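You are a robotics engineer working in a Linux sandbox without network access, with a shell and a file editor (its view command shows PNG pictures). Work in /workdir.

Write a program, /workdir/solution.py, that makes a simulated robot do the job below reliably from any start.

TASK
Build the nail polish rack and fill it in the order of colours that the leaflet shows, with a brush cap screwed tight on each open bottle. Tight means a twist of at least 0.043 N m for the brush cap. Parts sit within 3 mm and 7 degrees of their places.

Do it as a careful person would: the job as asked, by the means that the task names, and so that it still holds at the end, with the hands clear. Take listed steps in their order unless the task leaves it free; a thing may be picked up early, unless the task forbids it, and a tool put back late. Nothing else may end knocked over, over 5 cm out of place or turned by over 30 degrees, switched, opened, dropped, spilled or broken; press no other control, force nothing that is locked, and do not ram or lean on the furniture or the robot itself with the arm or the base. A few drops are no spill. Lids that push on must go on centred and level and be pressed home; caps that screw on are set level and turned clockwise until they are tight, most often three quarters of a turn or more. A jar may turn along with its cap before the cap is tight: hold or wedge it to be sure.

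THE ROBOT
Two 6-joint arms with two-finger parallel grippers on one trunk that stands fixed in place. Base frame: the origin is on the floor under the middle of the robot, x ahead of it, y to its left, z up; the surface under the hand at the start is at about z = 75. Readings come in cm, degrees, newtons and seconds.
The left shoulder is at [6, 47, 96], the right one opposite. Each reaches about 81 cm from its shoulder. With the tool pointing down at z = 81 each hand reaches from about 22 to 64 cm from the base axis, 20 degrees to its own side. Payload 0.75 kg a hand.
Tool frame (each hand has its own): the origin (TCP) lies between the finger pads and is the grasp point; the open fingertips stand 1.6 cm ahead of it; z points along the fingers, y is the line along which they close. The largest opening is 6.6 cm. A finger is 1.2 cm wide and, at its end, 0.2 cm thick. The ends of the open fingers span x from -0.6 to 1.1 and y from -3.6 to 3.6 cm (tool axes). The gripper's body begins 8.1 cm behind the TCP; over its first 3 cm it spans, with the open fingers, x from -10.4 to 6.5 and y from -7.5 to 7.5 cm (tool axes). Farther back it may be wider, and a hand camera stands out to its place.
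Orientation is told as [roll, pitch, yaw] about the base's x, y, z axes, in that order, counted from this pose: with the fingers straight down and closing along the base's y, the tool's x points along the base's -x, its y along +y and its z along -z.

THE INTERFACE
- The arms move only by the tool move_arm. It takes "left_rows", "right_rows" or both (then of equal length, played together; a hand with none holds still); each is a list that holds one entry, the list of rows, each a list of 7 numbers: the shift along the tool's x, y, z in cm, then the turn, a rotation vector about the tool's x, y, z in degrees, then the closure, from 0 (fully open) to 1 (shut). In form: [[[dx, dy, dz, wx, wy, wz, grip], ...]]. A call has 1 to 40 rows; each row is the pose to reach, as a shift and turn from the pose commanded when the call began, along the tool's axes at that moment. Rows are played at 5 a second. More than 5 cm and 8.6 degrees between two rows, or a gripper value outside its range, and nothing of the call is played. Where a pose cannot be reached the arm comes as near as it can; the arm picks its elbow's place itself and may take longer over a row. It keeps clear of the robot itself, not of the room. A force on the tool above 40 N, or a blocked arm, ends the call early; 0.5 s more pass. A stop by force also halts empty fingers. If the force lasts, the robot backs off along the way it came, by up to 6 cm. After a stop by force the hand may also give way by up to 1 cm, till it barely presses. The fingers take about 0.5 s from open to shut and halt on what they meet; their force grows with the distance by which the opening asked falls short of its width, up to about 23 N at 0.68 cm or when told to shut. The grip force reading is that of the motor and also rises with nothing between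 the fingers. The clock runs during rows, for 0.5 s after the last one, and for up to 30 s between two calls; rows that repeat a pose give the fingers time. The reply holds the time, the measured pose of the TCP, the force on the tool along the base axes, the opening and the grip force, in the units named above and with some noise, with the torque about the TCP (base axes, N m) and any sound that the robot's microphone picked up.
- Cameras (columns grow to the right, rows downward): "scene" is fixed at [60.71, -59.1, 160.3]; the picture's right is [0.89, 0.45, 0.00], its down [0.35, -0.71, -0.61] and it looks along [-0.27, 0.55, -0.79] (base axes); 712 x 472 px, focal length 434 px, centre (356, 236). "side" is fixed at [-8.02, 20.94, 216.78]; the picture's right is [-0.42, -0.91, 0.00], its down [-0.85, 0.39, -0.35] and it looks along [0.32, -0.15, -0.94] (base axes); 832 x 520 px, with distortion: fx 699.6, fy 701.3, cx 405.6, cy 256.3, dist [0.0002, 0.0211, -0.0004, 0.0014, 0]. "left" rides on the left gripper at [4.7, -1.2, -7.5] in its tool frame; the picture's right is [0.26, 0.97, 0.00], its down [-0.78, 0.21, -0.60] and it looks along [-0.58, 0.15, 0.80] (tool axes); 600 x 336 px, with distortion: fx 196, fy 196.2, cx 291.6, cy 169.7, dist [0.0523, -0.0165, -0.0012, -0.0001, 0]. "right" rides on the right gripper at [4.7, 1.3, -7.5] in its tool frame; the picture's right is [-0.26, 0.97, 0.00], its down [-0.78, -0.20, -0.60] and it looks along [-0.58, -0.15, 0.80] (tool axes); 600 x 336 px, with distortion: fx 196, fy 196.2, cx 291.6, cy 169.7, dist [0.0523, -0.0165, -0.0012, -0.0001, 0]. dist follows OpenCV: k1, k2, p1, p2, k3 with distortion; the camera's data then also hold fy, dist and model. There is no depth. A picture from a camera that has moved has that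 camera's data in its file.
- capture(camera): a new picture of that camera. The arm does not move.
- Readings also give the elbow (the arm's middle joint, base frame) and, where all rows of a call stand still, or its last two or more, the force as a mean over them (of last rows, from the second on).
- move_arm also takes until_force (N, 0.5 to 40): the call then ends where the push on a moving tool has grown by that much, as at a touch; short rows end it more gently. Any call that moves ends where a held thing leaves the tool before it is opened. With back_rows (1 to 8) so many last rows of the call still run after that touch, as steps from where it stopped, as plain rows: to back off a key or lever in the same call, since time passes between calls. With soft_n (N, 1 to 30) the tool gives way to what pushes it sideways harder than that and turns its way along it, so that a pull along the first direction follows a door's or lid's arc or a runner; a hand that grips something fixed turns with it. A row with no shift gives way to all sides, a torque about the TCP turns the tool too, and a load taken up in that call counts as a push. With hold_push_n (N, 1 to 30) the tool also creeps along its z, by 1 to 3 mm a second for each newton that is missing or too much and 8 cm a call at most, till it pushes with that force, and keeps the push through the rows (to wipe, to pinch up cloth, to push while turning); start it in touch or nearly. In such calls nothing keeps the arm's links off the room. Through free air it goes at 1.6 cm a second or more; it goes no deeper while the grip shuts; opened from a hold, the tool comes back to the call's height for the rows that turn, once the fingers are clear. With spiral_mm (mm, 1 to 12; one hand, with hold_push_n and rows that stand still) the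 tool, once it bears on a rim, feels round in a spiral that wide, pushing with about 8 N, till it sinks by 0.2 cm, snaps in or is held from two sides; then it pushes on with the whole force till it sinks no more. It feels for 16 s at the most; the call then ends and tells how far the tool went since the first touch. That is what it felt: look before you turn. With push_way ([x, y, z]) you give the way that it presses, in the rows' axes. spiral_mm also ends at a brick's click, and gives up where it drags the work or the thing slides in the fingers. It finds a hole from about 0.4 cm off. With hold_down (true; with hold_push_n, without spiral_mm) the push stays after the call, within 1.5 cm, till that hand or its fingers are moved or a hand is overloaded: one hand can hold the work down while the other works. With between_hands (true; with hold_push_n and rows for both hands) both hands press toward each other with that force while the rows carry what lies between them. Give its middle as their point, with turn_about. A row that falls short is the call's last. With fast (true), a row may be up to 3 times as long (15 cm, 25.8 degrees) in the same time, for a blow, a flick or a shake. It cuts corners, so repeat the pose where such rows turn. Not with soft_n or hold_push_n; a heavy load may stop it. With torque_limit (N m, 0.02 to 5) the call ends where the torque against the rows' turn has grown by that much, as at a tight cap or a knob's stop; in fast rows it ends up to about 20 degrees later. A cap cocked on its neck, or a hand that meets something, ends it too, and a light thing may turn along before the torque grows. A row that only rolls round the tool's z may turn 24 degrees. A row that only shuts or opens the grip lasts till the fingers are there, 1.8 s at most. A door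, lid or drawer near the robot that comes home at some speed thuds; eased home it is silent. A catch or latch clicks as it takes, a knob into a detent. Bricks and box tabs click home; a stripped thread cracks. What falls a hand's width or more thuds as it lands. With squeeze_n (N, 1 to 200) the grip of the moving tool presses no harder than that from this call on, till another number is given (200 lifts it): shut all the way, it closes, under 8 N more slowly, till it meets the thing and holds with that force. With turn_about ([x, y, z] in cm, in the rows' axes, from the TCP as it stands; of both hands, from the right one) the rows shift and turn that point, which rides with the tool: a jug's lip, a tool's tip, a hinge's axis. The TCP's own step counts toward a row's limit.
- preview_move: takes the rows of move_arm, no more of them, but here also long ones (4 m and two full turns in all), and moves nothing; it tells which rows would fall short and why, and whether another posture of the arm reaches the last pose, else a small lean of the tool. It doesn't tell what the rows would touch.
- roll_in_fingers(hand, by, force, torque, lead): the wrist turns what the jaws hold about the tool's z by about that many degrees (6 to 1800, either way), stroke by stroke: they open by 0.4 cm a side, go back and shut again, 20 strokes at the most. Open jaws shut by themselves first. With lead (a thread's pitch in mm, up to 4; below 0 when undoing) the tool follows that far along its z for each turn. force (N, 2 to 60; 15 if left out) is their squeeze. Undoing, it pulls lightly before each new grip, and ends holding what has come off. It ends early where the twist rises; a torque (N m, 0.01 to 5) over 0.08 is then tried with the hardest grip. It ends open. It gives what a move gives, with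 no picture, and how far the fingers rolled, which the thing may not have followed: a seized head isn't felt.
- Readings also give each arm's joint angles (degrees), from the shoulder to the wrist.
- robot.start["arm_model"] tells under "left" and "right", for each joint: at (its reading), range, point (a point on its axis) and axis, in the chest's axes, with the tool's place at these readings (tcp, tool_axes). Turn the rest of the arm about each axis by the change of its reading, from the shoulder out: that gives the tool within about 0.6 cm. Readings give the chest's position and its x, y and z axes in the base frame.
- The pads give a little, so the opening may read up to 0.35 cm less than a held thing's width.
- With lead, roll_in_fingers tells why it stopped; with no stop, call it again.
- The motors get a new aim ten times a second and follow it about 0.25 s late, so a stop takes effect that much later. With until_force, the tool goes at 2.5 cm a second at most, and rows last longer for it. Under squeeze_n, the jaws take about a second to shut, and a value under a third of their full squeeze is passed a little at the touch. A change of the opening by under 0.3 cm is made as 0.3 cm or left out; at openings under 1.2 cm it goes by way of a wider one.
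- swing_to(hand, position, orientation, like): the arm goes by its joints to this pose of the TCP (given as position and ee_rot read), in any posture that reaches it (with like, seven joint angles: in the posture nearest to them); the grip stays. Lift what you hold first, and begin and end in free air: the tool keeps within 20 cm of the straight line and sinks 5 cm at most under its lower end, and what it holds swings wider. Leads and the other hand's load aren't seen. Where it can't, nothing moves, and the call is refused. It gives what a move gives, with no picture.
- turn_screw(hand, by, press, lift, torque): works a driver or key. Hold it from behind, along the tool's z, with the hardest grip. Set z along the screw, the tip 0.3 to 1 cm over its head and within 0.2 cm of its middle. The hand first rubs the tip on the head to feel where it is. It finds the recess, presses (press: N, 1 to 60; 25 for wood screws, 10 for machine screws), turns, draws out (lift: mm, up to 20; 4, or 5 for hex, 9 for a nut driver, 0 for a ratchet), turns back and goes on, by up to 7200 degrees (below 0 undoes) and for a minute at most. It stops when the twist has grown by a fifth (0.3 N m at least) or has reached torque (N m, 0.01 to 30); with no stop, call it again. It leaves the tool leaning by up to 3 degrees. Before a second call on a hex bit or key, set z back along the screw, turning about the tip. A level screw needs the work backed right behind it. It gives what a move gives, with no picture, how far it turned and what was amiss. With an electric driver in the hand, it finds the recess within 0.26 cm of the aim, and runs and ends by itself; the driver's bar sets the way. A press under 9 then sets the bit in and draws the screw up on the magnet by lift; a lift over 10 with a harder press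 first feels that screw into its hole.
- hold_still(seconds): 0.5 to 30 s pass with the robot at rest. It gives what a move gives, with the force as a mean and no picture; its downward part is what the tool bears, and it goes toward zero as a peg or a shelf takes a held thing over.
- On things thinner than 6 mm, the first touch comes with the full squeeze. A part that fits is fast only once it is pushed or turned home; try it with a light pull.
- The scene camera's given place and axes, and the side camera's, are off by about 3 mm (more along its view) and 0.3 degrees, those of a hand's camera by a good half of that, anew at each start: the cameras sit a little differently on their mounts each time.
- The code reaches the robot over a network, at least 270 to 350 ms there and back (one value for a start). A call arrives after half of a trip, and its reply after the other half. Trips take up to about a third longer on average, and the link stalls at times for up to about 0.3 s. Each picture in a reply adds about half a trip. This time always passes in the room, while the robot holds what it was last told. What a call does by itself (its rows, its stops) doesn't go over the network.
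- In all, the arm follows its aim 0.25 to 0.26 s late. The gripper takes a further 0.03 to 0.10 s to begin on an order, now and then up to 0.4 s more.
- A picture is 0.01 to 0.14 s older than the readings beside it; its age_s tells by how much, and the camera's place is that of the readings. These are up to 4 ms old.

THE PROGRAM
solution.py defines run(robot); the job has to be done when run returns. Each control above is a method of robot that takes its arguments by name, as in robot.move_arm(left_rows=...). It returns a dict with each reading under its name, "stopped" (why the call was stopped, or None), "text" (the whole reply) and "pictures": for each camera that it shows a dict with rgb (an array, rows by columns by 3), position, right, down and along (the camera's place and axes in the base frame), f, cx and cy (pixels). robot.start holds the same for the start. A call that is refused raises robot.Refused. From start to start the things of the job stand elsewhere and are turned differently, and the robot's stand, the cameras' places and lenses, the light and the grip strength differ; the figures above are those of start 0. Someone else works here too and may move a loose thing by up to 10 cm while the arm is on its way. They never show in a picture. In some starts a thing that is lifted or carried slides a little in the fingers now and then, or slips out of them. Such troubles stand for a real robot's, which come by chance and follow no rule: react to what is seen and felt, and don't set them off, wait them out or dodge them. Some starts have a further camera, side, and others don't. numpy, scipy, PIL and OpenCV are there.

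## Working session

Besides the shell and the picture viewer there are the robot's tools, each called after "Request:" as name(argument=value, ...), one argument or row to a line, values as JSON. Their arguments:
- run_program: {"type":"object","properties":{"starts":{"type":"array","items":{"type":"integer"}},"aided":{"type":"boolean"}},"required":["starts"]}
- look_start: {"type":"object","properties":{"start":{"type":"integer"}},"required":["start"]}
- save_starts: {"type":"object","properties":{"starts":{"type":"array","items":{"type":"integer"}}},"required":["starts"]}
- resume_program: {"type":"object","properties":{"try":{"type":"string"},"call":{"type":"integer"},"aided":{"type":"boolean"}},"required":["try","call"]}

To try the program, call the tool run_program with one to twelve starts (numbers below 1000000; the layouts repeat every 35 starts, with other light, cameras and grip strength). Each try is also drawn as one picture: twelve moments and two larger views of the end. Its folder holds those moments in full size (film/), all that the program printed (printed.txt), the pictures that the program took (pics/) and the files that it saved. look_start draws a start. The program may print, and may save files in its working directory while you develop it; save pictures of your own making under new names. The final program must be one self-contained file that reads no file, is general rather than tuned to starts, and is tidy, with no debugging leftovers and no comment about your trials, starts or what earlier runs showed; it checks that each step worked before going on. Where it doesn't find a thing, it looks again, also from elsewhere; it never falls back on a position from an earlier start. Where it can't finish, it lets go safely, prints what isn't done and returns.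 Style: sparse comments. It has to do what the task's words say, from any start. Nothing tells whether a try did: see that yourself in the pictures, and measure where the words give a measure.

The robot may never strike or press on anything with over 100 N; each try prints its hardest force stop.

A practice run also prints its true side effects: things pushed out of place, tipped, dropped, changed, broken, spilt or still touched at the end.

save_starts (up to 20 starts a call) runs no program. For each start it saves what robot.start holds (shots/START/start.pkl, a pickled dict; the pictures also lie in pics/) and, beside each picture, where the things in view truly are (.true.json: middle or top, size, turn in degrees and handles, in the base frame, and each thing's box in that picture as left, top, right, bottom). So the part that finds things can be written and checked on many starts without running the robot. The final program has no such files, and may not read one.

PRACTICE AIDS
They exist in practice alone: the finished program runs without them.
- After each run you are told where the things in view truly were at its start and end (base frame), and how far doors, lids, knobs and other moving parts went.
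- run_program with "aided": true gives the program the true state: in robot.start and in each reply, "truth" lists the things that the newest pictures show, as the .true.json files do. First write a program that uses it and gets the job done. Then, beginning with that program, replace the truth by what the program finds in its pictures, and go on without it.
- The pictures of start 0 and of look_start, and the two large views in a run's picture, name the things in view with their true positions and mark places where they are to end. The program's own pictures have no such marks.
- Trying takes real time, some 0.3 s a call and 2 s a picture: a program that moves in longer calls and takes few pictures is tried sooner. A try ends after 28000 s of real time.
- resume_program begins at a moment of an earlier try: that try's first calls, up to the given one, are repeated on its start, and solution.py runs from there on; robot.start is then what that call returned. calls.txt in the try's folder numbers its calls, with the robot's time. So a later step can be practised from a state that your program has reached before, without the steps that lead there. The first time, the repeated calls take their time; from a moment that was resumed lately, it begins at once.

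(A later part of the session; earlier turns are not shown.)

```bash
cd /workdir; cat parts/e_vision.py parts/g_world.py
```

```text
# ---------------------------------------------------------------- pictures and edges

class View:
    """A picture with its camera. The place of a hand's camera follows from the filter."""

    def __init__(self, picture, arm=None):
        self.rgb = np.ascontiguousarray(picture['rgb'][..., :3], np.uint8)
        self.height, self.width = self.rgb.shape[:2]
        self.focal = np.array([picture['f'], picture.get('fy', picture['f'])])
        self.centre = np.array([picture['cx'], picture['cy']]) - 0.5
        self.lens = np.array(picture.get('dist', np.zeros(5)), float)
        self.given = pose(frame(picture['along'], picture['right']), picture['position'])
        self.arm, self.cache = arm, {}
        self.clear = np.ones((self.height, self.width), bool)
        if arm:
            self.stance, self.opening = arm.stance, arm.width
            self.mask_fingers()

    def mask_fingers(self):
        covered = np.zeros((self.height, self.width), np.uint8)
        eye = inv(self.arm.eye @ twist(self.arm.known.x[self.arm.eye_part]))
        for front, back in zip(FINGER, FINGER[1:]):
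            corners = np.array([(c[i], c[j], c[0]) for c in (front, back) for i in (1, 2) for j in (3, 4)])
            for half in np.split(both_fingers(corners, self.opening), 2):
                hull = cv2.convexHull(np.round(self.pixels(apply(eye, half))).astype(np.int32))
                cv2.fillConvexPoly(covered, hull, 1)
        self.clear = cv2.dilate(covered, np.ones((5, 5), np.uint8)) == 0

    def unmasked(self):
        twin = copy.copy(self)
        twin.clear, twin.cache = np.ones_like(self.clear), {}
        return twin

    @property
    def T(self):
        if self.arm is None:
            return self.given
        return self.arm.pose_at(self.stance) @ self.arm.eye @ twist(self.arm.known.x[self.arm.eye_part])

    def jacobian(self):
        if self.arm is None:
            return 0
        return self.arm.jacobian(self.stance) + self.arm.known.own(self.arm.eye_part, self.T)

    def slack(self):
        """Spread of the camera's pose that the filter does not keep."""
        if self.arm is None:
            return np.array([0.3, 0.3, 0.5, 0.3, 0.3, 0.3])
        return np.repeat([0.018, 0.035], 3) if self.stance is self.arm.stance else WANDER

    def kept(self, name, make):
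        if name not in self.cache:
            self.cache[name] = make()
        return self.cache[name]

    @property
    def image(self):
        return self.kept('image', lambda: cv2.GaussianBlur(self.rgb.astype(np.float32), (0, 0), 0.6))

    @property
    def tones(self):
        return self.kept('tones', lambda: tone_cell(self.image / self.arm.white))

    def spots(self, points):
        """Rows and columns of points, their distances, and which of them show."""
        seen = apply(inv(self.T), points)
        uv, far = self.pixels(seen), np.sqrt(dots(seen, seen))
        u, v = (np.clip(uv[..., k] + 0.5, 0, size - 1).astype(int) for k, size in enumerate((self.width, self.height)))
        return (v, u), far, self.shows(uv) & (seen[..., 2] > 0.5 * far)

    def pixels(self, seen):
        z = np.maximum(seen[..., 2], 0.3)
        x, y = seen[..., 0] / z, seen[..., 1] / z
        k1, k2, p1, p2, k3 = self.lens
        r2 = np.minimum(x * x + y * y, 3.6)
        gain = 1 + r2 * (k1 + r2 * (k2 + r2 * k3))
        return np.stack([x * gain + 2 * p1 * x * y + p2 * (r2 + 2 * x * x),
                         y * gain + 2 * p2 * x * y + p1 * (r2 + 2 * y * y)], -1) * self.focal + self.centre

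    def project(self, points):
        return self.pixels(apply(inv(self.T), points))

    def sample(self, image, uv):
        flat_uv = uv.astype(np.float32).reshape(-1, uv.shape[-2], 2)
        found = cv2.remap(image, flat_uv, None, cv2.INTER_LINEAR, borderMode=cv2.BORDER_REPLICATE)
        return found.reshape(uv.shape[:-1] + image.shape[2:])

    def shows(self, uv):
        u, v = (np.clip(uv[..., k] + 0.5, 0, size - 1).astype(int) for k, size in enumerate((self.width, self.height)))
        return (u > 1) & (u < self.width - 2) & (v > 1) & (v < self.height - 2) & self.clear[v, u]

    def slopes(self):
        def make():
            light = cv2.GaussianBlur(np.log(self.rgb.mean(2, dtype=np.float32) + 15), (0, 0), 1.6)
            return np.dstack(np.gradient(light)[::-1]) * self.clear[..., None]
        return self.kept('slopes', make)


class Sight:
    """The edges of a shape that one view should show, with the shape at the pose seen (in the camera's axes)."""

    def __init__(self, view, edges, seen, blockers=None):
        self.view, self.seen = view, seen
        eye = inv(seen)[:3, 3]
        ray = unit(edges[:, :3] - eye)
        face, other = -dots(edges[:, 6:9], ray), -dots(edges[:, 9:12], ray)
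        outline = (face * other < 0) | (face == other)
        crease = ~outline & (face > 0.05) & (other > 0) & (edges[:, 13] != 0)
        out = unit(cross(edges[:, 3:6], ray))
        out *= np.sign(dots(out, edges[:, 9:12] + edges[:, 6:9] * np.where(outline, 1, -1)[:, None]))[:, None]
        points = edges[:, :3] + edges[:, 12:13] * out
        inside = apply(seen, points)
        uv = view.pixels(inside)
        stretch = np.linalg.norm(view.pixels(apply(seen, points + 0.1 * edges[:, 3:6])) - uv, axis=1)
        keep = (outline | crease) & (inside[:, 2] > 1.5) & view.shows(uv) & (np.abs(dots(edges[:, 3:6], ray)) < 0.97)
        keep &= np.hypot(inside[:, 0], inside[:, 1]) < 1.8 * inside[:, 2]
        if blockers is not None and keep.any():
            T = view.T @ seen
            keep[keep] = ~blockers.spoil(view.T[:3, 3], apply(T, points[keep]), edges[keep, 14] == DARKER)
        self.points, self.along, self.out = points[keep], edges[keep, 3:6], out[keep]
        self.sense = np.where(outline, edges[:, 14], edges[:, 13])[keep]
        self.paint = edges[keep, 15].astype(int)
        self.share = np.clip(stretch[keep], 0.15, 1)
        self.count = len(self.points)

    def lay(self, error):
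        """Pixels, outward normals and how a change of pose moves each point along its normal."""
        seen = self.seen @ twist(error)
        uv = self.view.pixels(apply(seen, self.points))
        along = unit(self.view.pixels(apply(seen, self.points + 0.02 * self.along)) - uv)
        normal = along[:, ::-1] * (1, -1)
        scale = dots(self.view.pixels(apply(seen, self.points + 0.02 * self.out)) - uv, normal) / 0.02
        J = np.abs(scale)[:, None] * np.hstack([self.out, cross(self.points, self.out) * RAD])
        return uv, normal * np.sign(scale)[:, None], J

    def scores(self, errors, most=70):
        """Rough fit of many guesses at once."""
        k = np.unique(np.linspace(0, self.count - 1, most).astype(int))
        normal = self.lay(np.zeros(6))[1][k]
        moved = self.points[k] + errors[:, None, :3] + cross(errors[:, None, 3:] * RAD, self.points[k])
        uv = self.view.pixels(apply(self.seen, moved))
        rise = dots(self.view.sample(self.view.slopes(), uv), normal)
        rise = np.where(self.sense[k] == EITHER, np.abs(rise), -rise * self.sense[k])
        return (np.clip(rise / 0.05, -0.3, 1) * self.view.shows(uv)).mean(1) * self.share.sum()

    def measure(self, error, reach, likeness=None):
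        """Offset (pixels) of the nearest fitting edge from each point, its weight, and the Jacobian."""
        view = self.view
        uv, normal, J = self.lay(error)
        steps = np.arange(-reach - 2, reach + 2.01, 0.5)
        line = uv[:, None] + steps[:, None] * normal[:, None]
        aside = (normal[:, ::-1] * (0.8, -0.8))[:, None]
        colours = (view.sample(view.image, line + aside) + view.sample(view.image, line - aside)) / 2
        change = colours[:, 3:-1] - colours[:, 1:-3]
        size = np.sqrt(dots(change, change))
        darker = -change.sum(2) * self.sense[:, None] > 0
        strength = size * (darker | (self.sense[:, None] == EITHER)) / (colours[:, 2:-2].sum(2) / 3 + 25)
        strength *= view.shows(line[:, 2:-2])
        if likeness and self.paint.any():
            like = likeness(colours / view.arm.white, self.paint)
            like = np.pad(like, ((0, 0), (2, 2)), 'edge')
            inner, outer = np.maximum(like[:, :-8], like[:, 2:-6]), np.minimum(like[:, 8:], like[:, 6:-2])
            drop = np.clip((inner - outer) * 2.5, 0.05, 1) * np.clip(inner * 2, 0.05, 1)
            strength = np.where(self.paint[:, None] > 0, np.minimum(strength * 2, 0.25) * drop, strength)
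        steps = steps[2:-2]
        peak = (size[:, 1:-1] >= size[:, :-2]) & (size[:, 1:-1] > size[:, 2:])
        merit = peak * np.minimum(strength[:, 1:-1], 0.2) * np.exp(-(steps[1:-1] / reach) ** 2)
        i, k = np.arange(self.count), merit.argmax(1) + 1
        a, b, c = size[i, k - 1], size[i, k], size[i, k + 1]
        offset = steps[k] + np.clip(0.25 * (a - c) / np.minimum(a - 2 * b + c, -1e-6), -0.25, 0.25)
        weight = (merit[i, k - 1] > 0) * np.clip((strength[i, k] - 0.02) / 0.06, 0, 1)
        close_up = np.maximum(np.linalg.norm(J[:, :3], axis=1) / 20, 1)
        return offset / close_up, weight * self.share, J / close_up[:, None]


class Match:
    """Fit of one shape to several views at once. prior is the covariance of its pose errors in all views."""

    def __init__(self, sights, prior, likeness=None):
        self.sights, self.prior, self.likeness = sights, prior, likeness
        self.stiff = np.linalg.inv(prior)
        self.total = sum(s.share.sum() for s in sights)
        self.blur = max(np.sqrt(dots(J @ prior[6 * i:6 * i + 6, 6 * i:6 * i + 6], J).mean())
                        for i, J in enumerate(s.lay(np.zeros(6))[2] for s in sights))
        self.error, self.information, self.support, self.merit = None, None, 0.0, -np.inf

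    def guesses(self, count=3):
        random = np.random.default_rng(1)
        root = np.linalg.cholesky(self.prior)
        tries = random.standard_normal((int(np.clip(12 * self.blur ** 2, 150, 1500)), len(root))) * 1.2
        for width in (0.45, 0.25, 0.12, 0):
            errors = tries @ root.T
            score = sum(s.scores(errors[:, 6 * i:6 * i + 6]) for i, s in enumerate(self.sights))
            best = tries[np.argsort(0.002 * self.total * dots(tries, tries) - score)[:10]]
            tries = np.vstack([best, np.repeat(best, 25, 0) + width * random.standard_normal((250, len(root)))])
        picked = []
        for guess in best:
            if all(norm(guess - other) > 0.6 for other in picked):
                picked.append(guess)
        return [root @ guess for guess in picked[:count]]

    def refine(self, error, reaches):
        size = len(error)
        for reach in reaches:
            found = [s.measure(error[6 * i:6 * i + 6], reach, self.likeness) for i, s in enumerate(self.sights)]
            step, information, pull = np.zeros(size), np.zeros((size, size)), np.zeros(size)
            for scale in np.geomspace(reach * 0.7, max(0.6, reach * 0.25), 3):
                for i, (offset, weight, J) in enumerate(found):
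                    k = slice(6 * i, 6 * i + 6)
                    w = weight / (1 + ((offset - J @ step[k]) / scale) ** 2) ** 2 / 0.5 ** 2
                    information[k, k], pull[k] = J.T @ (w[:, None] * J), J.T @ (w * offset)
                step = np.linalg.solve(information + self.stiff, pull - self.stiff @ error)
            error = error + step
        hits = [np.minimum(2 * weight, s.share) * (np.abs(offset - J @ step[6 * i:6 * i + 6]) < 0.9)
                for i, (s, (offset, weight, J)) in enumerate(zip(self.sights, found))]
        support, surprise = np.concatenate(hits).sum() / self.total, error @ self.stiff @ error
        merit = support - 0.002 * surprise
        if merit > self.merit:
            self.error, self.information, self.merit = error, information, merit
            self.hits, self.support, self.surprise = hits, support, surprise

    def brush(self):
        """Of the edges without paint, how many more are found than missed."""
        return sum((2 * hits - s.share)[s.paint == 0].sum() for s, hits in zip(self.sights, self.hits))

    def run(self):
        self.refine(np.zeros(len(self.prior)), (np.clip(round(2 * self.blur), 3, 7), 3, 2))
        if self.blur > 2.2 and self.merit < 0.9:
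            for guess in self.guesses():
                self.refine(guess, (4, 3, 2))
        return self


def fit(known, frame_of, edges, views, blockers=None, likeness=None, floor=(0.008, 0.08)):
    """Match the edges of something with a pose and a Jacobian; None where too little of it is in view."""
    T, J = frame_of.T, frame_of.jacobian()
    sights = [Sight(v, edges, inv(v.T) @ T, blockers and blockers(v, frame_of)) for v in views]
    sights = [s for s in sights if s.count >= 8]
    if not sights:
        return None
    B = np.vstack([adjoint(inv(T)) @ (J - s.view.jacobian()) for s in sights])
    prior = B @ known.P @ B.T
    for i, s in enumerate(sights):
        A = adjoint(inv(s.seen)) * s.view.slack()
        prior[6 * i:6 * i + 6, 6 * i:6 * i + 6] += A @ A.T + np.diag(np.repeat(floor, 3) ** 2)
    match = Match(sights, prior, likeness).run()
    match.B, match.frame_of = B, frame_of
    return match


def believe(known, match):
    """Take a match into the filter."""
    gain = known.P @ match.B.T @ match.stiff
    wanted = [s.seen @ twist(e) for s, e in zip(match.sights, match.error.reshape(-1, 6))]
    known.x += gain @ match.error
    if np.abs(match.error).max() > 1:
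        left = np.concatenate([untwist(inv(match.frame_of.T) @ s.view.T @ w) for s, w in zip(match.sights, wanted)])
        known.x += gain @ (left - match.error + match.B @ gain @ match.error)
    known.P -= gain @ (match.prior - np.linalg.inv(match.information + match.stiff)) @ gain.T
    known.P[:] = (known.P + known.P.T) / 2


# ---------------------------------------------------------------- the room, and ways through it

ROOM = np.array([solid((15, 140), both(120), (TABLE - 20, TABLE)), solid((-40, 17.8), both(61), (70, 83.2)),
                 *(rod(6.5, (83, 100), *shoulder[:2]) for shoulder in SHOULDER.values())])
END_FOR_END = pose(rx(180), CAP_LENGTH * UP)
PARKED = {'left': np.array([8.0, -20, 115, 0, 80, 0]), 'right': np.array([-8.0, -20, 115, 0, 80, 0])}


def limb(a, b, radius):
    return pose(frame(b - a, UP + 0.01 * EY), a), np.array([rod(radius, (-radius, norm(b - a) + radius))])


def forearm_skin(arm, q):
    elbow, wrist = links(q)[2][2:4]
    middle = elbow + np.linspace(0, 1, 7)[:, None] * (wrist - elbow)
    return apply(arm.mount, (middle[:, None] + 3.5 * np.vstack([np.eye(3), -np.eye(3)])).reshape(-1, 3))


def arm_skin(arm, q, tool_points):
    return np.vstack([apply(arm.pose_of(q), tool_points), forearm_skin(arm, q)])


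def joint_room(q):
    """Degrees left to the nearest limit."""
    return -np.inf if q is None else min((q - JOINT_LOW).min(), (JOINT_HIGH - q).min())


class World:
    def __init__(self, robot):
        self.robot, self.known = robot, Filter()
        self.arms = {name: Arm(robot, self.known, name) for name in SHOULDER}
        self.things, self.unseen, self.kept_free = [], [], []
        self.middle, self.edge = None, 0.0
        left, right = self.arms.values()
        left.other, right.other = right, left

    def add(self, kind, shape, T, spread, colour=None):
        self.things.append(Thing(self.known, kind, shape, T, spread, colour))
        return self.things[-1]

    def expect(self, kind, shape, near, colour=None):
        """Add a thing that is yet to be found."""
        thing = self.add(kind, shape, NOWHERE, ROUGHLY, colour)
        thing.last_seen = near
        return thing

    def forget(self, thing):
        self.things.remove(thing)
        self.known.spare.append(thing.part)

    def all(self, kind):
        return [t for t in self.things if t.kind == kind]

    def loose(self):
        return [t for t in self.things if t.kind in ('side', 'tier', 'bottle', 'cap') and not t.place and not t.missing]

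    def nearest_first(self, point):
        return sorted(self.arms.values(), key=lambda arm: norm(point - SHOULDER[arm.name]))

    def body_of(self, arm, stance=None, width=None):
        stance = stance or arm.stance
        shoulder, _, elbow, wrist = apply(arm.mount, links(stance.q)[2][:4])
        return [(arm.pose_at(stance), gripper_solids(arm.width if width is None else width)),
                limb(shoulder, elbow, 4.5), limb(elbow, wrist, 3.5)]

    def obstacles(self, arm=None, without=()):
        placed = [(pose(), ROOM)] + self.unseen + [(t.T, t.shape.solids) for t in self.things if t not in without]
        return Solids(placed + (self.body_of(arm.other) if arm else []))

    def scenery(self, arms, thing):
        bodies = [part for arm in arms for part in self.body_of(arm)]
        caps = [(t.T, t.shape.solids[np.equal(t.shape.paints, 2)]) for t in self.things if t.shape.paints and t is not thing]
        platform = pose(), np.array([solid((-40, self.edge), both(61), (70, 83.2))])
        return Scenery([(t.T, t.shape.solids) for t in self.things] + bodies + [(pose(), ROOM[1:])], bodies + caps + [platform])

    def blockers(self, view, thing=None):
        fresh = view.arm is None or view.stance is view.arm.stance
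        return self.scenery([arm for arm in self.arms.values() if fresh and arm is not view.arm], thing)

    def raised(self, arm, q, height, back=0.0):
        T = arm.pose_of(q)
        home = unit((SHOULDER[arm.name] - T[:3, 3]) * (1, 1, 0))
        for inward in (0, 0.15, 0.4, 0.8, 1.5):
            found = arm.solve(shift(height * UP + (height * inward + back) * home) @ T)
            if joint_room(found) > -4:
                return found
        return q - np.array([0, 1.2 * height, 0, 0, 0, 0])

    def route(self, arm, goal):
        """Joint angles to go through so that the arm and what it holds stay clear of everything, or None."""
        solids = self.obstacles(arm, [arm.held])
        points = gripper_skin(arm.width)[::2]
        if arm.held:
            points = np.vstack([points, apply(arm.held.local, arm.held.shape.skin)])

        def room(q):
            skin = arm_skin(arm, q, points)
            over_table = (arm.pose_of(q)[0, 3] - self.edge) / 2 if arm.held else 3.0
            return min(solids.distance(skin, 3.0).min(), over_table)

        ends = [(arm.pose_of(q)[:3, 3], min(room(q), 2.5) - 0.25) for q in (arm.q, goal)]

        def shortfall(a, b):
            far, turned = gap(forward(a), forward(b))
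            worst = 0.0
            for s in np.linspace(0, 1, int(max(far / 1.5, turned / 8, np.abs(b - a).max() / 8)) + 3)[1:]:
                q = a + (b - a) * s
                at = arm.pose_of(q)[:3, 3]
                worst = max(worst, min(2.5, *(least + 0.25 * norm(at - p) for p, least in ends)) - room(q))
            return worst

        low, high = sorted(p[2] for p, _ in ends)
        best = (np.inf, None)
        levels = (low + 3, high + 3, high + 6, high + 10, high + 15, high + 22, high + 30)
        for back, level in [(0, None), *itertools.product((0, 8, 16), levels)]:
            stops = [arm.q, goal]
            if level is not None:
                stops[1:1] = [self.raised(arm, q, max(level - p[2], 0), back) for q, (p, _) in zip(stops, ends)]
            worst = max(shortfall(a, b) for a, b in zip(stops, stops[1:]))
            if worst < best[0]:
                best = (worst, stops[1:])
            if worst == 0:
                break
        return best[1] if best[0] < 1.5 else None

    def go(self, arm, goal, speed=1.0):
        q = goal if goal.ndim == 1 else arm.solve(goal)
        if joint_room(q) < -5:
            raise Failed('a pose is out of reach')
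        if np.abs(q - arm.q).max() < 0.3:
            return
        other = arm.other
        stops = self.route(arm, q) if self.apart(arm, q) > 3 else None
        if stops is None and not self.parked(other):
            self.park(other)
        stops = stops or self.route(arm, q)
        if stops is None:
            raise Failed('there is no free way')
        if arm.sweep(stops, speed)['stopped']:
            raise Failed('the arm was stopped on its way')

    def apart(self, arm, q):
        """How far the arm would be from the other one."""
        return Solids(self.body_of(arm.other)).distance(arm_skin(arm, q, gripper_skin(arm.width)), 8).min()

    def parked(self, arm):
        return np.abs(arm.q - PARKED[arm.name]).max() < 6

    def park(self, arm):
        if not self.parked(arm):
            stops = self.route(arm, PARKED[arm.name])
            if stops is None or arm.sweep(stops)['stopped']:
                raise Failed('an arm cannot be drawn back')

    def open_up(self, arm):
        """Open the fingers wide, once they are clear of everything."""
        if arm.grip > 0:
            if self.obstacles(arm).distance(apply(arm.T, gripper_skin(OPEN))).min() < 1.5:
                self.go(arm, self.raised(arm, arm.q, 8))
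            arm.open_to(OPEN)

    def viewpoint(self, arm, solids, target, distance, direction, roll, room=3.0):
        """Joint angles that put the arm's camera at a distance and direction from a point, or None."""
        ray = -unit(np.asarray(direction, float))
        away = unit((target - SHOULDER[arm.name]) * (1, 1, 0))
        aim = frame(np.array([-0.4, -0.14 * np.sign(arm.eye[1, 3]), 1]), -EX)
        R = frame(ray, away + 0.3 * UP) @ rz(roll) @ aim.T
        q = arm.solve(pose(R, target - distance * ray - R @ arm.eye[:3, 3]))
        if joint_room(q) < 0 or solids.distance(arm_skin(arm, q, gripper_skin(arm.width)), room + 1).min() < room:
            return None
        return q

    def vantage(self, arm, thing, also=()):
        """Joint angles from which the arm's camera best pins a thing down, together with other views."""
        solids, view = self.obstacles(arm, [arm.held]), copy.copy(arm.view)
        blockers, view.arm, T = self.scenery([arm.other], thing), None, thing.T
        points = thing.shape.skin[::len(thing.shape.skin) // 20] if thing.kind != 'cap' else np.array([BRUSH_TIP * UP, 0 * UP])
        moves = np.vstack([adjoint(shift(-p))[:3] for p in points])

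        def information(view):
            sight = Sight(view, thing.shape.edges[::2], inv(view.T) @ T, blockers)
            if sight.count < 8:
                return np.zeros((6, 6))
            J = sight.lay(np.zeros(6))[2]
            H = J.T @ (J * sight.share[:, None]) * min(1, 12 / sight.count)
            depth = np.r_[unit(inv(sight.seen)[:3, 3] - points.mean(0)), 0, 0, 0]
            return H - np.outer(H @ depth, H @ depth) / (depth @ H @ depth + 1)

        known = np.diag([4, 4, 4, 0.02, 0.02, 0.02]) + sum(information(other) for other in also)

        def cost(q):
            view.given = arm.pose_of(q) @ arm.eye
            return np.log(dots(moves @ np.linalg.inv(known + information(view)), moves).mean()) + np.abs(q - arm.q).max() / 400

        def is_new(q):
            return all(other.arm is not arm or norm((arm.pose_of(q) @ arm.eye - other.T)[:3, 3]) > 9 for other in also)

        found = [(cost(arm.q) - 0.3, arm.q)] if self.apart(arm, arm.q) > 4 and is_new(arm.q) else []
        for distance, around, up in itertools.product((15, 20, 26), range(0, 360, 30), (8, 22, 38, 55)):
            direction = heading(around + 2 * up) + np.tan(up * RAD) * UP
            for roll in (0, 60, -60, 120, -120, 180):
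                q = self.viewpoint(arm, solids, thing.middle, distance, direction, roll)
                if q is not None and self.apart(arm, q) > 4 and is_new(q):
                    found.append((cost(q), q))
                    break
        return [q for _, q in sorted(found, key=lambda f: f[0])]

    def turn_to(self, arm, thing, also=()):
        """Bring the arm's camera to see a thing, without making the other arm move."""
        for q in self.vantage(arm, thing, also)[:5]:
            stops = [] if q is arm.q else self.route(arm, q)
            if stops is not None:
                return not stops or not arm.sweep(stops)['stopped']
        return False

    def find_fingers(self, arm, view):
        """Refine where the camera sits on the hand."""
        match = fit(self.known, arm, finger_edges(), [View.unmasked(view)])
        if match and match.support > 0.6:
            believe(self.known, match)
            view.mask_fingers()

    def match(self, thing, views):
        match = fit(self.known, thing, thing.shape.edges, views, self.blockers, thing.likeness)
        if match and thing.kind == 'bottle' and match.support < 0.6 and match.blur < 3.5 and match.total > 40:
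            # Seen at a slant, the glass mirrors the table and loses its colour.
            plain = fit(self.known, thing, thing.shape.edges, views, self.blockers)
            log('      plain', match.support, plain.support)  #dbg
            plain.support -= 0.15
            return max(match, plain, key=lambda m: m.support)
        if match and thing.kind == 'cap' and not thing.holder:
            # A cap looks much the same end for end, but for its brush.
            thing.reframe(END_FOR_END)
            other = fit(self.known, thing, thing.shape.edges, views, self.blockers, thing.likeness)
            log('      ends', match.support, match.brush(), other and other.support, other and other.brush())  #dbg
            if other and other.brush() > max(match.brush() + 15 - 30 * (other.support - match.support), 4):
                log('      REVERSED')  #dbg
                return other
            thing.reframe(END_FOR_END)
        return match

    def track(self, thing, views, margin=0.0, fewest=12):
        """Refine a thing's pose. True if it was found, False if it is not there, None if it is out of sight."""
        match = self.match(thing, views)
        if match is None or match.total < fewest:
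            return None
        found = bool(match.support > thing.least_support + margin and match.surprise < 45)
        log('     ', str(thing), 'b%.1f n%d s%.2f x%.0f' % (match.blur, match.total, match.support, match.surprise), '' if found else 'NO')  #dbg
        snap(self, thing, match, found)  #dbg
        if found:
            believe(self.known, match)
        return found

    def settle(self, thing, guesses, spread, views, least=None):
        """Try a thing at several poses and keep the one that fits best. True if any does."""
        tried = []
        for T in guesses:
            thing.put(T, spread)
            match = fit(self.known, thing, thing.shape.edges, views, self.blockers, thing.likeness)
            if match and match.total > 12:
                tried.append((match.merit, T, match))
        _, T, match = max(tried, key=lambda t: t[0], default=(0, thing.T, None))
        thing.put(T, spread)
        log('     settle', str(thing), np.array([t[0] for t in tried]))  #dbg
        if match is None or match.support < (least or thing.least_support):
            return False
        believe(self.known, match)
        return True

    def fixed_views(self):
        names = [name for name in self.robot.start['pictures'] if name not in self.arms]
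        return [View(self.robot.capture(camera=name)['pictures'][name]) for name in names]

    def look(self, *arms, but=None):
        """New pictures, in which the trays and the rack show where the cameras are."""
        views = [arm.look() for arm in arms]
        marks = self.all('base') + self.all('tray') + [t for t in self.all('side') + self.all('tier') if t.place]
        missed = [m for m in marks if m is not but and self.track(m, views, max(0.6 - m.least_support, 0)) is False]
        self.follow_rack([mark for mark in missed if mark.kind == 'tier'], views)
        return views

    def follow_rack(self, tiers, views):
        """Where tiers are not found, the whole rack may have been pushed."""
        before = self.known.P.copy()
        self.all('base')[0].doubt((0.4, 0.4, 0, 0, 0, 2))
        if not any([self.track(tier, views, 0.03, 60) for tier in tiers]):
            self.known.P[:] = before
        elif True: log('RACK FOLLOWED')  #dbg
```

```bash
cd /workdir; cat parts/j_handle.py
```

```text
# ---------------------------------------------------------------- taking things and putting them down

PECKS = 0.15 * np.array([(0, 0), (0, 0), (1, 0), (-1, 0), (0, 1), (0, -1)])


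def confirm(world, thing, views, spread):
    """Look for a thing where it should be, then around there. Answers as World.track does."""
    found = world.track(thing, views)
    if found is False:
        before = world.known.P.copy()
        thing.doubt(spread)
        found = bool(world.track(thing, views, 0.08))
        if not found:
            world.known.P[:] = before
    return found


def check_on(world, thing, arms, spread=(0.6, 0.6, 0.2, 3, 3, 12)):
    """New pictures that have to show a thing, unless it is out of sight."""
    views = world.look(*arms, but=thing)
    if confirm(world, thing, views, spread) is False:
        raise Lost(thing)
    return views


def descend(world, arm, thing, grasp, width, opening):
    """Go down by sight till the thing is between the fingers. Gives the tool's miss in its own axes."""
    def tool(height):
        return backed(thing.T @ grasp, height)

    world.park(arm.other)
    arm.open_to(opening)
    world.go(arm, tool(5.5))
    was = thing.T
    for height, step in ((2.0, 0.8), (0, 0.5)):
        thing.doubt((0.05, 0.05, 0.02, 0.3, 0.3, 1))
        check_on(world, thing, [arm])
        if max(np.divide(gap(was @ grasp, thing.T @ grasp), (1.0, 12))) > 1:
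            raise Lost(thing, 'has moved')
        if height and norm(arm.miss(tool(5.5))) > 0.5:
            arm.line(tool(5.0))
        if not height and opening - width < 1:
            arm.trim(tool(2.0), 0.12, tries=3)
            arm.trim(tool(1.2), 0.07, tries=5)
        arm.line(tool(height), step)
    arm.trim(tool(0), 0.14, tries=3)
    log('at grasp', arm.miss(tool(0)), state(arm))  #dbg
    return untwist(inv(arm.T) @ thing.T @ grasp)


def give_up_grasp(arm, thing, opening):
    arm.release(opening)
    arm.line(backed(arm.T, 5))
    thing.doubt((0.2, 0.2, 0.03, 0.1, 0.1, 2))
    raise Lost(thing, 'is not between the fingers')


def pinch(world, arm, thing, grasp, width, opening):
    miss = descend(world, arm, thing, grasp, width, opening)
    if norm(miss[:3]) > 0.6 or not arm.shut_on(width):
        log('missed', miss, width, arm.width)  #dbg
        give_up_grasp(arm, thing, opening)
    return miss


def take(world, thing, leg):
    arm, grasps, k = leg.arm, leg.start.grasps, leg.k
    miss = pinch(world, arm, thing, grasps.T[k], grasps.width[k], leg.start.opening(k)[1])
    thing.put(twist(miss * (1, 0, 1, 0, 1, 0)) @ inv(grasps.T[k]), (0.12, 0.03, 0.12, 1.2, 2.5, 4 if grasps.round[k] else 1.2), arm)
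    arm.held, thing.place, thing.mirages = thing, None, []
    arm.line(shift(0, 0, 1.6) @ arm.T, 0.5)
    arm.line(backed(arm.T, 2.5))
    check_hold(world, arm, world.look(arm))
    log('in hand', untwist(thing.local @ grasps.T[k]), thing.spread_from(arm, (0, 0, 0)), arm.width)  #dbg


def fetch(world, thing, leg):
    """Move a thing into the open with a light, rough grasp. How it comes to lie there has to be seen."""
    arm, grasps, k = leg.arm, leg.start.grasps, leg.k
    opening = leg.start.opening(k)[1]
    descend(world, arm, thing, grasps.T[k], grasps.width[k], opening)
    arm.shut_on(grasps.width[k], 10)
    log('rough', grasps.width[k], arm.width)  #dbg
    if arm.width < 0.1:
        give_up_grasp(arm, thing, opening)
    thing.hand_over(arm)
    arm.held, arm.held_width = thing, 0.6 * (arm.width > 0.6)
    tool = leg.end.goal.T @ inv(thing.local)
    arm.line(backed(arm.T, 4), 0.5)
    world.go(arm, backed(tool, 3), 0.6)
    arm.line(shift(0, 0, 0.1) @ tool, 0.4)
    let_go(arm, None, min(max(opening, arm.width + 2), OPEN))
    if not seek(world, thing, 6):
        raise Lost(thing)


def check_hold(world, arm, views):
    """See how the hand holds its thing now."""
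    arm.held.doubt((0.03, 0.005, 0.03, 0.1, 0.6, 0.1))
    return confirm(world, arm.held, views, (0.4, 0.02, 0.4, 1, 10, 1))


def let_go(arm, holder, opening):
    thing, arm.held = arm.held, None
    thing.hand_over(holder)
    arm.release(opening)
    arm.line(backed(arm.T, 5), 0.6)
    thing.doubt((0.1, 0.1, 0.1, 1.5, 1.5, 1))


class Setter:
    """A hand that sets its thing into a place by sight and by touch, watched by the other hand where it is tight."""

    def __init__(self, world, leg):
        self.world, self.leg, self.place = world, leg, leg.end.goal
        self.arm, self.thing, self.eyes = leg.arm, leg.arm.held, [leg.arm]
        self.top, self.lead = max(self.place.mouths, default=0), self.place.lead

    def tool(self, height, aside=(0, 0)):
        return shift(aside[0], aside[1], height) @ self.place.T @ inv(self.thing.local)

    def offset(self):
        return self.place.offset(self.thing, self.lead)

    def call_other(self, views=None):
        called = self.world.turn_to(self.arm.other, self.thing, [eye.view for eye in self.eyes] if views is None else views)
        if called:
            self.eyes = [self.arm, self.arm.other]
        return called

    def observe(self, tries=1):
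        """Look at the thing and its place, from so many sides at the most. True if the thing showed."""
        world, holder = self.world, self.place.holder
        for attempt in range(tries if self.place.mouths else 1):
            if attempt and not self.call_other():
                break
            if self.thing.kind == 'side' and holder.kind == 'base':
                views = check_on(world, holder, self.eyes, (0.6, 0.6, 0, 0, 0, 4))
            else:
                views = world.look(*self.eyes)
            if check_hold(world, self.arm, views):
                return True
        return False

    def prepare(self, attempt):
        """Make sure where the thing and its place are, before they meet."""
        if self.place.mouths and (len(self.eyes) == 1 and (self.thing.kind != 'bottle' or attempt) or attempt == 2):
            self.call_other()
        return self.observe(3) or not self.place.mouths

    def check_room(self):
        """A thing that has slid in the fingers calls for another pose of the hand."""
        if max(np.divide(gap(inv(self.thing.local), self.leg.end.grasps.T[self.leg.k]), (0.5, 8))) > 1:
            self.leg = ends_for_held(self.world, self.arm, [self.place])[0]
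            log('slid', self.leg.cost)  #dbg
            if self.leg.cost == np.inf:
                raise Failed(f'the {self.thing} has slid in the fingers')

    def press(self, to, aside, force, sway=0.0):
        before = self.offset()[2]
        self.arm.press(self.tool(to, aside), apply(self.thing.T, self.lead), force, sway, sway * self.place.twirl)
        log('press', to, force, sway, self.offset(), state(self.arm))  #dbg
        return before - self.offset()[2]

    def is_past(self, mouth):
        return self.offset()[2] < mouth - min(0.4, mouth / 2)

    def peck(self, mouth, aside):
        self.arm.trim(self.tool(mouth + 0.3, aside), 0.08, apply(self.thing.local, self.lead), weights=(1, 1, 0.3))
        log('near', self.offset())  #dbg
        self.press(mouth - 0.5, aside, 0, self.place.sway)
        return self.is_past(mouth)

    def enter(self, mouth, aside):
        """Lead the thing past one rim. True if it went in."""
        self.arm.line(self.tool(mouth + 0.3, aside), 0.4)
        self.peck(mouth, aside)
        for force in (1.5, 2.5):
            if not self.is_past(mouth):
                self.press(self.offset()[2] - 0.2, aside, force, 0.2)
        return self.is_past(mouth)

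    def sink(self):
        tight = bool(self.place.mouths)
        force = 1.0 * tight
        while self.offset()[2] > 0.05 and force < (6 if tight else 3):
            sway = 0.15 * (tight and force > 1 and self.offset()[2] > 0.2)
            if self.press(max(self.offset()[2] - 0.4, -0.15), self.offset(), force, sway) < 0.1:
                force += 2
        self.arm.line(self.arm.T, free=False)

    def is_in(self):
        """A bottle drops the last bit by itself."""
        if self.place.mouths:
            return self.place.holds(self.thing, 0.3 * (self.thing.kind == 'bottle'))
        return self.offset()[2] < self.place.slack

    def run(self):
        world, arm, thing, place = self.world, self.arm, self.thing, self.place
        self.check_room()
        world.go(arm, self.tool(self.top + 3))
        self.observe()
        for attempt, aside in enumerate(PECKS[:4 if thing.kind == 'bottle' else None] @ place.T[:2, :2].T):
            self.check_room()
            arm.line(self.tool(self.top + 0.9), 0.5)
            if not self.prepare(attempt):
                raise Failed(f'the {thing} cannot be made out in the fingers')
            log('hover', place.offset(thing), thing.spread_from(place.holder or arm, place.lead))  #dbg
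            if all(self.enter(mouth, aside) for mouth in place.mouths):
                self.sink()
            thing.doubt((0.05, 0.01, 0.05, 0.5, 2, 0.5))
            self.observe(3)
            log('sunk', place.offset(thing), gap(thing.T, place.T)[1], place.rise(thing))  #dbg
            if self.is_in():
                return self.finish()
            arm.line(self.tool(self.top + 0.5, self.offset()), 0.3)
        arm.line(self.tool(self.top + 3))
        raise Lost(place.holder, f'does not take the {thing}') if place.final else Failed(f'the {thing} does not come to rest')

    def finish(self):
        thing, place = self.thing, self.place
        let_go(self.arm, place.holder, self.leg.end.opening(self.leg.k)[1])
        thing.place = place if place.final else None
        if confirm(self.world, thing, self.world.look(*self.eyes, but=thing), (0.6, 0.6, 0.3, 5, 5, 12)) is False:
            raise Lost(thing)
        if place.final and not place.holds(thing):
            raise Lost(thing, 'does not sit right')


class Capper(Setter):
    """A hand that leads a cap's brush into a bottle, and then the cap over the neck."""

    def observe(self, tries=1):
        views = self.world.look(*self.eyes)
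        self.world.track(self.place.holder, views)
        return check_hold(self.world, self.arm, views)

    def prepare(self, attempt):
        """The hand's own camera sees the cap end on, so the other one has to see the brush from two sides."""
        world, bottle, views, found, sightings = self.world, self.place.holder, [], [], 0
        self.lead = self.place.lead
        self.thing.doubt((0.12, 0.01, 0.12, 0.5, 6, 0.5))
        while len(views) < 4 and sightings < 2 and self.call_other(views):
            views += world.look(self.arm.other)
            found.append(world.track(bottle, views[-1:]))
            if found[-1] is False and found.count(False) > 1:
                found[-1] = confirm(world, bottle, views, (0.3, 0.3, 0.2, 4, 4, 4))
            sightings += bool(world.track(self.thing, views[-1:]) and found[-1])
            log('sighted', self.offset(), self.thing.spread_from(bottle, self.lead))  #dbg
        if found.count(False) > 2 and not any(found):
            raise Lost(bottle)
        if is_covered(world, bottle, views):
            raise Lost(bottle, 'shows no bare neck')
        return sightings > 0 or self.observe()

    def enter(self, mouth, aside):
        if mouth == self.top:
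            return super().enter(mouth, aside)
        self.lead = self.place.lead + (self.top - mouth) * UP
        for height in (mouth + 0.8, mouth + 0.3):
            self.arm.line(self.tool(height, aside), 0.4)
            log('brush', self.place.offset(self.thing), self.offset())  #dbg
            # A brush that is beside the neck stops on the bottle's shoulder.
            if self.offset()[2] > height + 0.38:
                return False
        self.observe()
        return norm(self.place.offset(self.thing)[:2]) < 0.6 and any(self.peck(mouth, aside + 0.8 * more) for more in PECKS)

    def finish(self):
        world, bottle = self.world, self.place.holder
        let_go(self.arm, bottle, self.leg.end.opening(self.leg.k)[1])
        world.forget(self.thing)
        bottle.shape, bottle.turned = BOTTLE[True], 0.0
        if is_covered(world, bottle, world.look(*self.eyes)) is False:
            raise Lost(bottle, 'has not kept its cap')
```

```bash
cd /workdir; cat parts/h_find.py parts/h_small.py
```

```text
# ---------------------------------------------------------------- finding flat things

class Plan:
    """A square map of one level plane."""

    def __init__(self, middle, reach, z, cell):
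        self.middle, self.z, self.cell, self.half = np.array(middle[:2], float), z, cell, int(reach / cell)
        steps = np.arange(-self.half, self.half + 1) * cell
        y, x = np.meshgrid(steps, steps)
        self.points = np.dstack([x + middle[0], y + middle[1], np.full_like(x, z)])

    def shown(self, view, image):
        """The image laid on the map, and how good the view of each cell is."""
        seen = apply(inv(view.T), self.points)
        uv = view.pixels(seen)
        far = np.linalg.norm(seen, axis=2)
        usable = view.shows(uv) & (seen[..., 2] > 0.45 * far)
        return view.sample(image, uv), usable * ((view.T[2, 3] - self.z) / far) ** 6 * (view.focal[0] / far) ** 2

    def slopes(self, views, blur):
        total, weight = np.zeros(self.points.shape[:2] + (2,)), 1e-6
        for view in views:
            light, good = self.shown(view, np.log(view.image.mean(2) + 15))
            good = cv2.erode(good, np.ones((5, 5)))
            slopes = np.dstack(np.gradient(cv2.GaussianBlur(light, (0, 0), blur / self.cell)))
            total += np.clip(slopes * blur / self.cell / 0.08, -1, 1) * good[..., None]
            weight = weight + good
        return (total / weight[..., None]).astype(np.float32)


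def scan(plan, slopes, rectangles, yaws, count=4):
    """Best places (score, pose) for a pattern of rectangles: x and y limits, how the inside compares, weight."""
    size, c = 2 * plan.half + 1, plan.half
    pad = int(max(np.abs([x + y for x, y, *_ in rectangles]).max(), 1) / plan.cell) + 2
    best, best_yaw = np.full((size, size), -np.inf, np.float32), np.zeros((size, size))
    total = sum(2 * (np.ptp(x) + np.ptp(y)) * w for x, y, _, w in rectangles) / plan.cell
    for yaw in yaws:
        R = rz(yaw)[:2, :2]
        back = np.c_[R.T, c - R.T @ (c, c)]
        turned = np.pad(cv2.warpAffine(slopes, back, (size, size), flags=cv2.WARP_INVERSE_MAP | cv2.INTER_LINEAR) @ R.astype(np.float32),
                        ((pad, pad), (pad, pad), (0, 0)))
        sums = {False: (turned[..., 0].cumsum(1), turned[..., 1].cumsum(0))}
        sums[True] = (np.abs(turned[..., 0]).cumsum(1), np.abs(turned[..., 1]).cumsum(0))
        score = 0
        for x, y, sense, weight in rectangles:
            (x0, x1), (y0, y1) = (np.round(np.array(k) / plan.cell).astype(int) + pad for k in (x, y))
            across, along = sums[sense == EITHER]

            def at(image, i, j):
                return image[i:i + size, j:j + size]
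            low = at(across, x0, y1) - at(across, x0, y0) + at(along, x1, y0) - at(along, x0, y0)
            high = at(across, x1, y1) - at(across, x1, y0) + at(along, x1, y1) - at(along, x0, y1)
            score = score + weight * (low + high if sense == EITHER else sense * (low - high))
        score = cv2.warpAffine(np.float32(score / total), back, (size, size))
        best_yaw[score > best] = yaw
        best = np.maximum(best, score)
    found = []
    for _ in range(count):
        i, j = np.unravel_index(best.argmax(), best.shape)
        found.append((float(best[i, j]), pose(rz(best_yaw[i, j]), plan.points[i, j])))
        cv2.circle(best, (int(j), int(i)), int(2.5 / plan.cell), -np.inf, -1)
    return found


BASE_PATTERN = [((s - 0.6, s + 0.6), SLOT_Y, DARKER, 1.0) for s in both(SLOT_X)] + [(both(10), both(8.8), EITHER, 0.3)]
TRAY_PATTERN = [(both(TRAY_HALF[0]), both(TRAY_HALF[1]), DARKER, 1.0)]
TIER_PATTERN = [((c - 1.4, c + 1.4), both(1.4), DARKER, 1.0) for c in (-POCKET_PITCH, 0, POCKET_PITCH)]
TIER_PATTERN += [((c - 0.4, c + 0.4), both(0.85), DARKER, 1.0) for c in both(SLOT_X)] + [(both(9.4), both(2.1), BRIGHTER, 0.5)]


# ---------------------------------------------------------------- finding bottles and caps

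def patch(middle, x, y, step, z=TRAY_TOP + 1):
    steps = [np.arange(low, high + 0.01, step) for low, high in (x, y)]
    return np.dstack([*np.meshgrid(middle[0] + steps[0], middle[1] + steps[1], indexing='ij'), np.full([len(s) for s in steps], z)])


def learn_white(world, arm, views):
    """The colour of the bare table in this arm's camera."""
    solids = Solids([(t.T, t.shape.solids) for t in world.things])
    points = patch(world.middle, (-18, 17), (-45, 45), 1.5, TABLE).reshape(-1, 3)
    points, colours = points[solids.distance(points) > 1.5], []
    for view in views:
        at, _, shown = view.spots(points)
        colours.append(view.rgb[at][shown & ~solids.hide(view.T[:3, 3], points)])
    arm.white = np.median(np.vstack(colours), 0).astype(np.float32)


def ground(world, points):
    """Height of the table, or of a tray, the base or a seated tier, under each point."""
    height = np.full(points.shape[:-1], TABLE)
    for thing in world.all('tray') + world.all('base'):
        plate = thing.shape.solids[0]
        inside = (np.abs((points - thing.at) @ thing.T[:3, :2]) < plate[3:5] - 0.1).all(-1)
        height[inside] = TABLE + 2 * plate[5]
    for tier in world.all('tier'):
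        if tier.place:
            inside = (np.abs((points - tier.at) @ tier.T[:3, :2]) < TIER.solids[0, 3:5]).all(-1)
            height[inside & (points[..., 2] > tier.at[2])] = tier.at[2] + TIER.solids[0, 5]
    return height


def sighted(world, thing, view, points):
    """As View.spots; but a black cap shows only where the table is behind it, not the robot's dark stand."""
    at, far, shown = view.spots(points)
    if thing.kind == 'cap':
        eye = view.T[:3, 3]
        shown &= eye[0] + (points[:, 0] - eye[0]) * (eye[2] - TABLE) / np.maximum(eye[2] - points[:, 2], 0.1) > world.edge + 0.2
    return at, far, shown


def blobs(world, thing, views, grid, free, count=5):
    """Points of a level grid that have the thing's colour from all sides, best first."""
    total, weight = 0, 0.3
    points, worth = grid.reshape(-1, 3), verdicts(thing.colour)[thing.shape.paints[0]]
    for view in views:
        at, far, shown = sighted(world, thing, view, points)
        value = worth[view.tones[at]]
        doubtful = shown & (cv2.dilate((value > 0.3).astype(np.uint8).reshape(grid.shape[:2]), np.ones((3, 3))).ravel() > 0)
        if doubtful.any():
            shown[doubtful] = ~world.blockers(view).hide(view.T[:3, 3], points[doubtful])
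        good = shown * np.clip(25 / far, 0, 1.3) ** 2
        total, weight = total + good * np.maximum(value, -0.3), weight + good
    score = cv2.blur(np.float32(total / weight).reshape(grid.shape[:2]), (3, 3)) * free
    found = []
    while len(found) < count and score.max() > 0.12:
        at = grid[np.unravel_index(score.argmax(), score.shape)]
        found.append(at)
        score[np.linalg.norm(grid - at, axis=2) < 2.3] = 0
    return found


def best_views(world, thing, views, point, count=8):
    """The views that show a point best, with their weights."""
    points = point + 0.9 * np.vstack([np.eye(3), -np.eye(3)[:2]])
    weights = []
    for view in views:
        _, far, shown = sighted(world, thing, view, points)
        weights.append((shown & ~world.blockers(view).hide(view.T[:3, 3], points, 1.5)).mean() ** 2 * min(25 / far[0], 1.5) ** 1.5)
    return [(views[k], weights[k]) for k in np.argsort(weights)[::-1][:count] if weights[k] > 0.1]


class Hunt:
    """Search for the pose in which a bottle or cap covers its own colours in all views."""

    def __init__(self, world, shape, worth, views):
        self.world, self.shape, self.worth, self.views = world, shape, worth, views
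        self.middle, self.others = shape.solids[0, :3], Solids([(t.T, t.shape.solids) for t in world.things])
        parts = [skin_of(s * (1, 1, 1, 0.9, 0.9, 0.93, 0.9))[::2] for s in shape.solids]
        self.points, self.hull = np.vstack(parts) - self.middle, shape.skin[::3] - self.middle
        self.paint = np.repeat(shape.paints, [len(p) for p in parts])
        self.weight = np.concatenate([np.full(len(p), (0.3, 1, 0.6)[k] / len(p)) for p, k in zip(parts, shape.paints)])

    def rested(self, R, at):
        hull = self.hull @ R.transpose(0, 2, 1) + at[:, None]
        return at + (ground(self.world, hull) - hull[..., 2]).max(1)[:, None] * UP

    def overlap(self, R, at):
        hull = self.hull @ R.transpose(0, 2, 1) + at[:, None]
        return np.clip(-self.others.distance(hull.reshape(-1, 3), 0) - 0.2, 0, 0.5).reshape(len(R), -1).mean(1)

    def score(self, R, at):
        points, total = self.points @ R.transpose(0, 2, 1) + at[:, None], 0
        for view, weight in self.views:
            spots, _, shown = view.spots(points)
            total = total + weight * (self.worth[self.paint, view.tones[spots]] * shown) @ self.weight
        return total / (0.3 + sum(weight for _, weight in self.views))

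    def score_of(self, T):
        return self.score(T[None, :3, :3], apply(T, self.middle)[None])[0]

    def run(self, near, turns):
        random = np.random.default_rng(2)
        spots = patch(near, both(0.8), both(0.8), 0.4, near[2]).reshape(-1, 3)
        R, at = np.repeat(turns, len(spots), 0), np.tile(spots, (len(turns), 1))
        for size in (1, 0.7, 0.45, 0.25, 0):
            at = self.rested(R, at)
            score = self.score(R, at) - 4 * self.overlap(R, at) - 0.03 * np.minimum(np.abs(R[:, 2]).sum(1) - 1, 0.3)
            best = np.argsort(-score)[:8]
            kept = np.tile(best, 20)
            moves = random.standard_normal((len(kept), 6)) * size * (0.25, 0.25, 0, 9, 9, 12) * (np.arange(len(kept)) >= 8)[:, None]
            moves[1::2, 3:5] = 0
            R, at = Rotation.from_rotvec(moves[:, 3:] * RAD).as_matrix() @ R[kept], at[kept] + moves[:, :3]
        return float(score[best[0]]), pose(R[0], at[0]) @ shift(-self.middle)


STANDING = np.array([rz(a) for a in range(0, 90, 15)])
LYING = [np.array([rz(a + b) @ ry(90) for a in (-30, -15, 0, 15, 30, 45)]) for b in SQUARE]


def pin_down(world, thing, views, near, stand=None):
    """Fit a bottle or a cap near a point, or in a stand. Gives its merit, its shape, its pose and the views that show it."""
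    views, worth, found, best = best_views(world, thing, views, near), verdicts(thing.colour), [], (0,)
    if not views:
        return best
    for shape in [thing.shape] if thing.identified else BOTTLE.values():
        hunt = Hunt(world, shape, worth, views)
        if stand is None:
            tried = [(*hunt.run(near, turns), hunt) for turns in LYING + [STANDING] * (thing.kind == 'bottle')]
            found += sorted(tried, key=lambda f: -f[0])[:3]
        else:
            found.append((hunt.score_of(stand), stand, hunt))
    top, views = max(f[0] for f in found), [view for view, _ in views[:6]]
    for _, T, hunt in [f for f in found if f[0] > max(top - 0.4 * abs(top), -0.15)]:
        thing.shape = hunt.shape
        thing.put(T, ROUGHLY)
        match = world.match(thing, views)
        if match:
            T = thing.T @ twist(np.median(match.error.reshape(-1, 6), 0))
            score = hunt.score_of(T) + 0.2 * (stand is not None)
            log('     pinned', str(thing), top, score, match.support)  #dbg
            if score > 0.05 and match.support > (0.62 if thing.kind == 'cap' else 0.55 - 0.1 * score):
                best = max(best, (score + match.support, hunt.shape, T, views), key=lambda b: b[0])
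    thing.put(NOWHERE, ROUGHLY)
    return best


def stands_for(world, thing):
    """The poses in which a cap stands in the tray, or a bottle in a pocket."""
    if thing.kind == 'cap':
        return [world.all('tray')[1].T @ shift(p) for p in STANDS]
    return [t.T @ shift(k * POCKET_PITCH, 0, 0.8 - POCKET_DEPTH) for t in world.all('tier') if t.place for k in (-1, 0, 1)]


NECK = np.array([r * heading(a) + z * UP for r, z in ((0.48, NECK_TOP), (0.5, NECK_TOP - 0.2)) for a in ALL_ROUND])


def is_covered(world, bottle, views):
    """A bare neck is bright, and one with a cap on it dark. None if it is out of sight."""
    points, shines = apply(bottle.T, NECK), []
    others = [(t.T, t.shape.solids) for t in world.things if t is not bottle]
    for view in views:
        at, far, shown = view.spots(points)
        shown &= ~Solids(others + world.body_of(view.arm.other)).hide(view.T[:3, 3], points)
        if shown.mean() > 0.8 and far.mean() < 35:
            shines.append(np.percentile((view.rgb[at] / view.arm.white).min(1)[shown], 55))
    log('     neck', str(bottle), np.array(shines))  #dbg
    return bool(np.mean(shines) < 0.52) if shines else None


def is_like(A, B):
    return norm(apply(A, 1.7 * UP) - apply(B, 1.7 * UP)) < 1.2 and angle(A[:3, 2], B[:3, 2]) < 25


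def find_small(world, thing, views, near, reach):
    """Search for a bottle or a cap: in its stands, on the table and on the rack. True if it was found."""
    is_cap, best = thing.kind == 'cap', (0,)
    taken = Solids([(t.T, t.shape.solids) for t in world.all('bottle') + world.all('cap')])
    solids = Solids([(t.T, t.shape.solids[t.kind in ('tray', 'base'):]) for t in world.things])
    spots = [(T[:3, 3] + 1.7 * UP, T) for T in stands_for(world, thing) if solids.distance(T[None, :3, 3] + 1.7 * UP)[0] > 0.3]
    rack = Solids([(world.all('base')[0].T, np.array([solid(both(11), both(10), both(30))]))])
    grids = [patch(near, both(reach), both(reach), 0.4, TABLE + (1.2 if is_cap else 1.9))]
    grids.append(patch(world.all('base')[0].at, both(13), both(13), 0.4, TABLE + 20))
    grids[1][..., 2] = ground(world, grids[1]) + (0.9 if is_cap else 1.4)
    for grid in grids:
        free = solids.distance(grid.reshape(-1, 3)).reshape(grid.shape[:2]) > 0.4
        free &= (grid[..., 0] > max(world.edge - 0.5, 21 * is_cap)) & (grid is grids[0] or grid[..., 2] > TABLE + 2.2)
        spots += [(p, None) for p in blobs(world, thing, views, grid, free)]
    for spot, stand in spots:
        merit, *found = pin_down(world, thing, views, spot, stand) if np.abs(spot - near)[:2].max() < reach + 1 else (0,)
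        if found and taken.distance(apply(found[1], [1.7 * UP]))[0] > 0 and not any(is_like(found[1], T) for T in thing.mirages):
            # The shadows in the rack look much like caps.
            best = max(best, (merit - 0.4 * (is_cap and rack.distance(spot[None])[0] < 0), *found), key=lambda b: b[0])
        if best[0] > 1.1:
            break
    if best[0]:
        _, thing.shape, T, views = best
        thing.put(T, ROUGHLY)
        thing.identified = True
        world.track(thing, views, -0.1)
    return best[0] > 0
```

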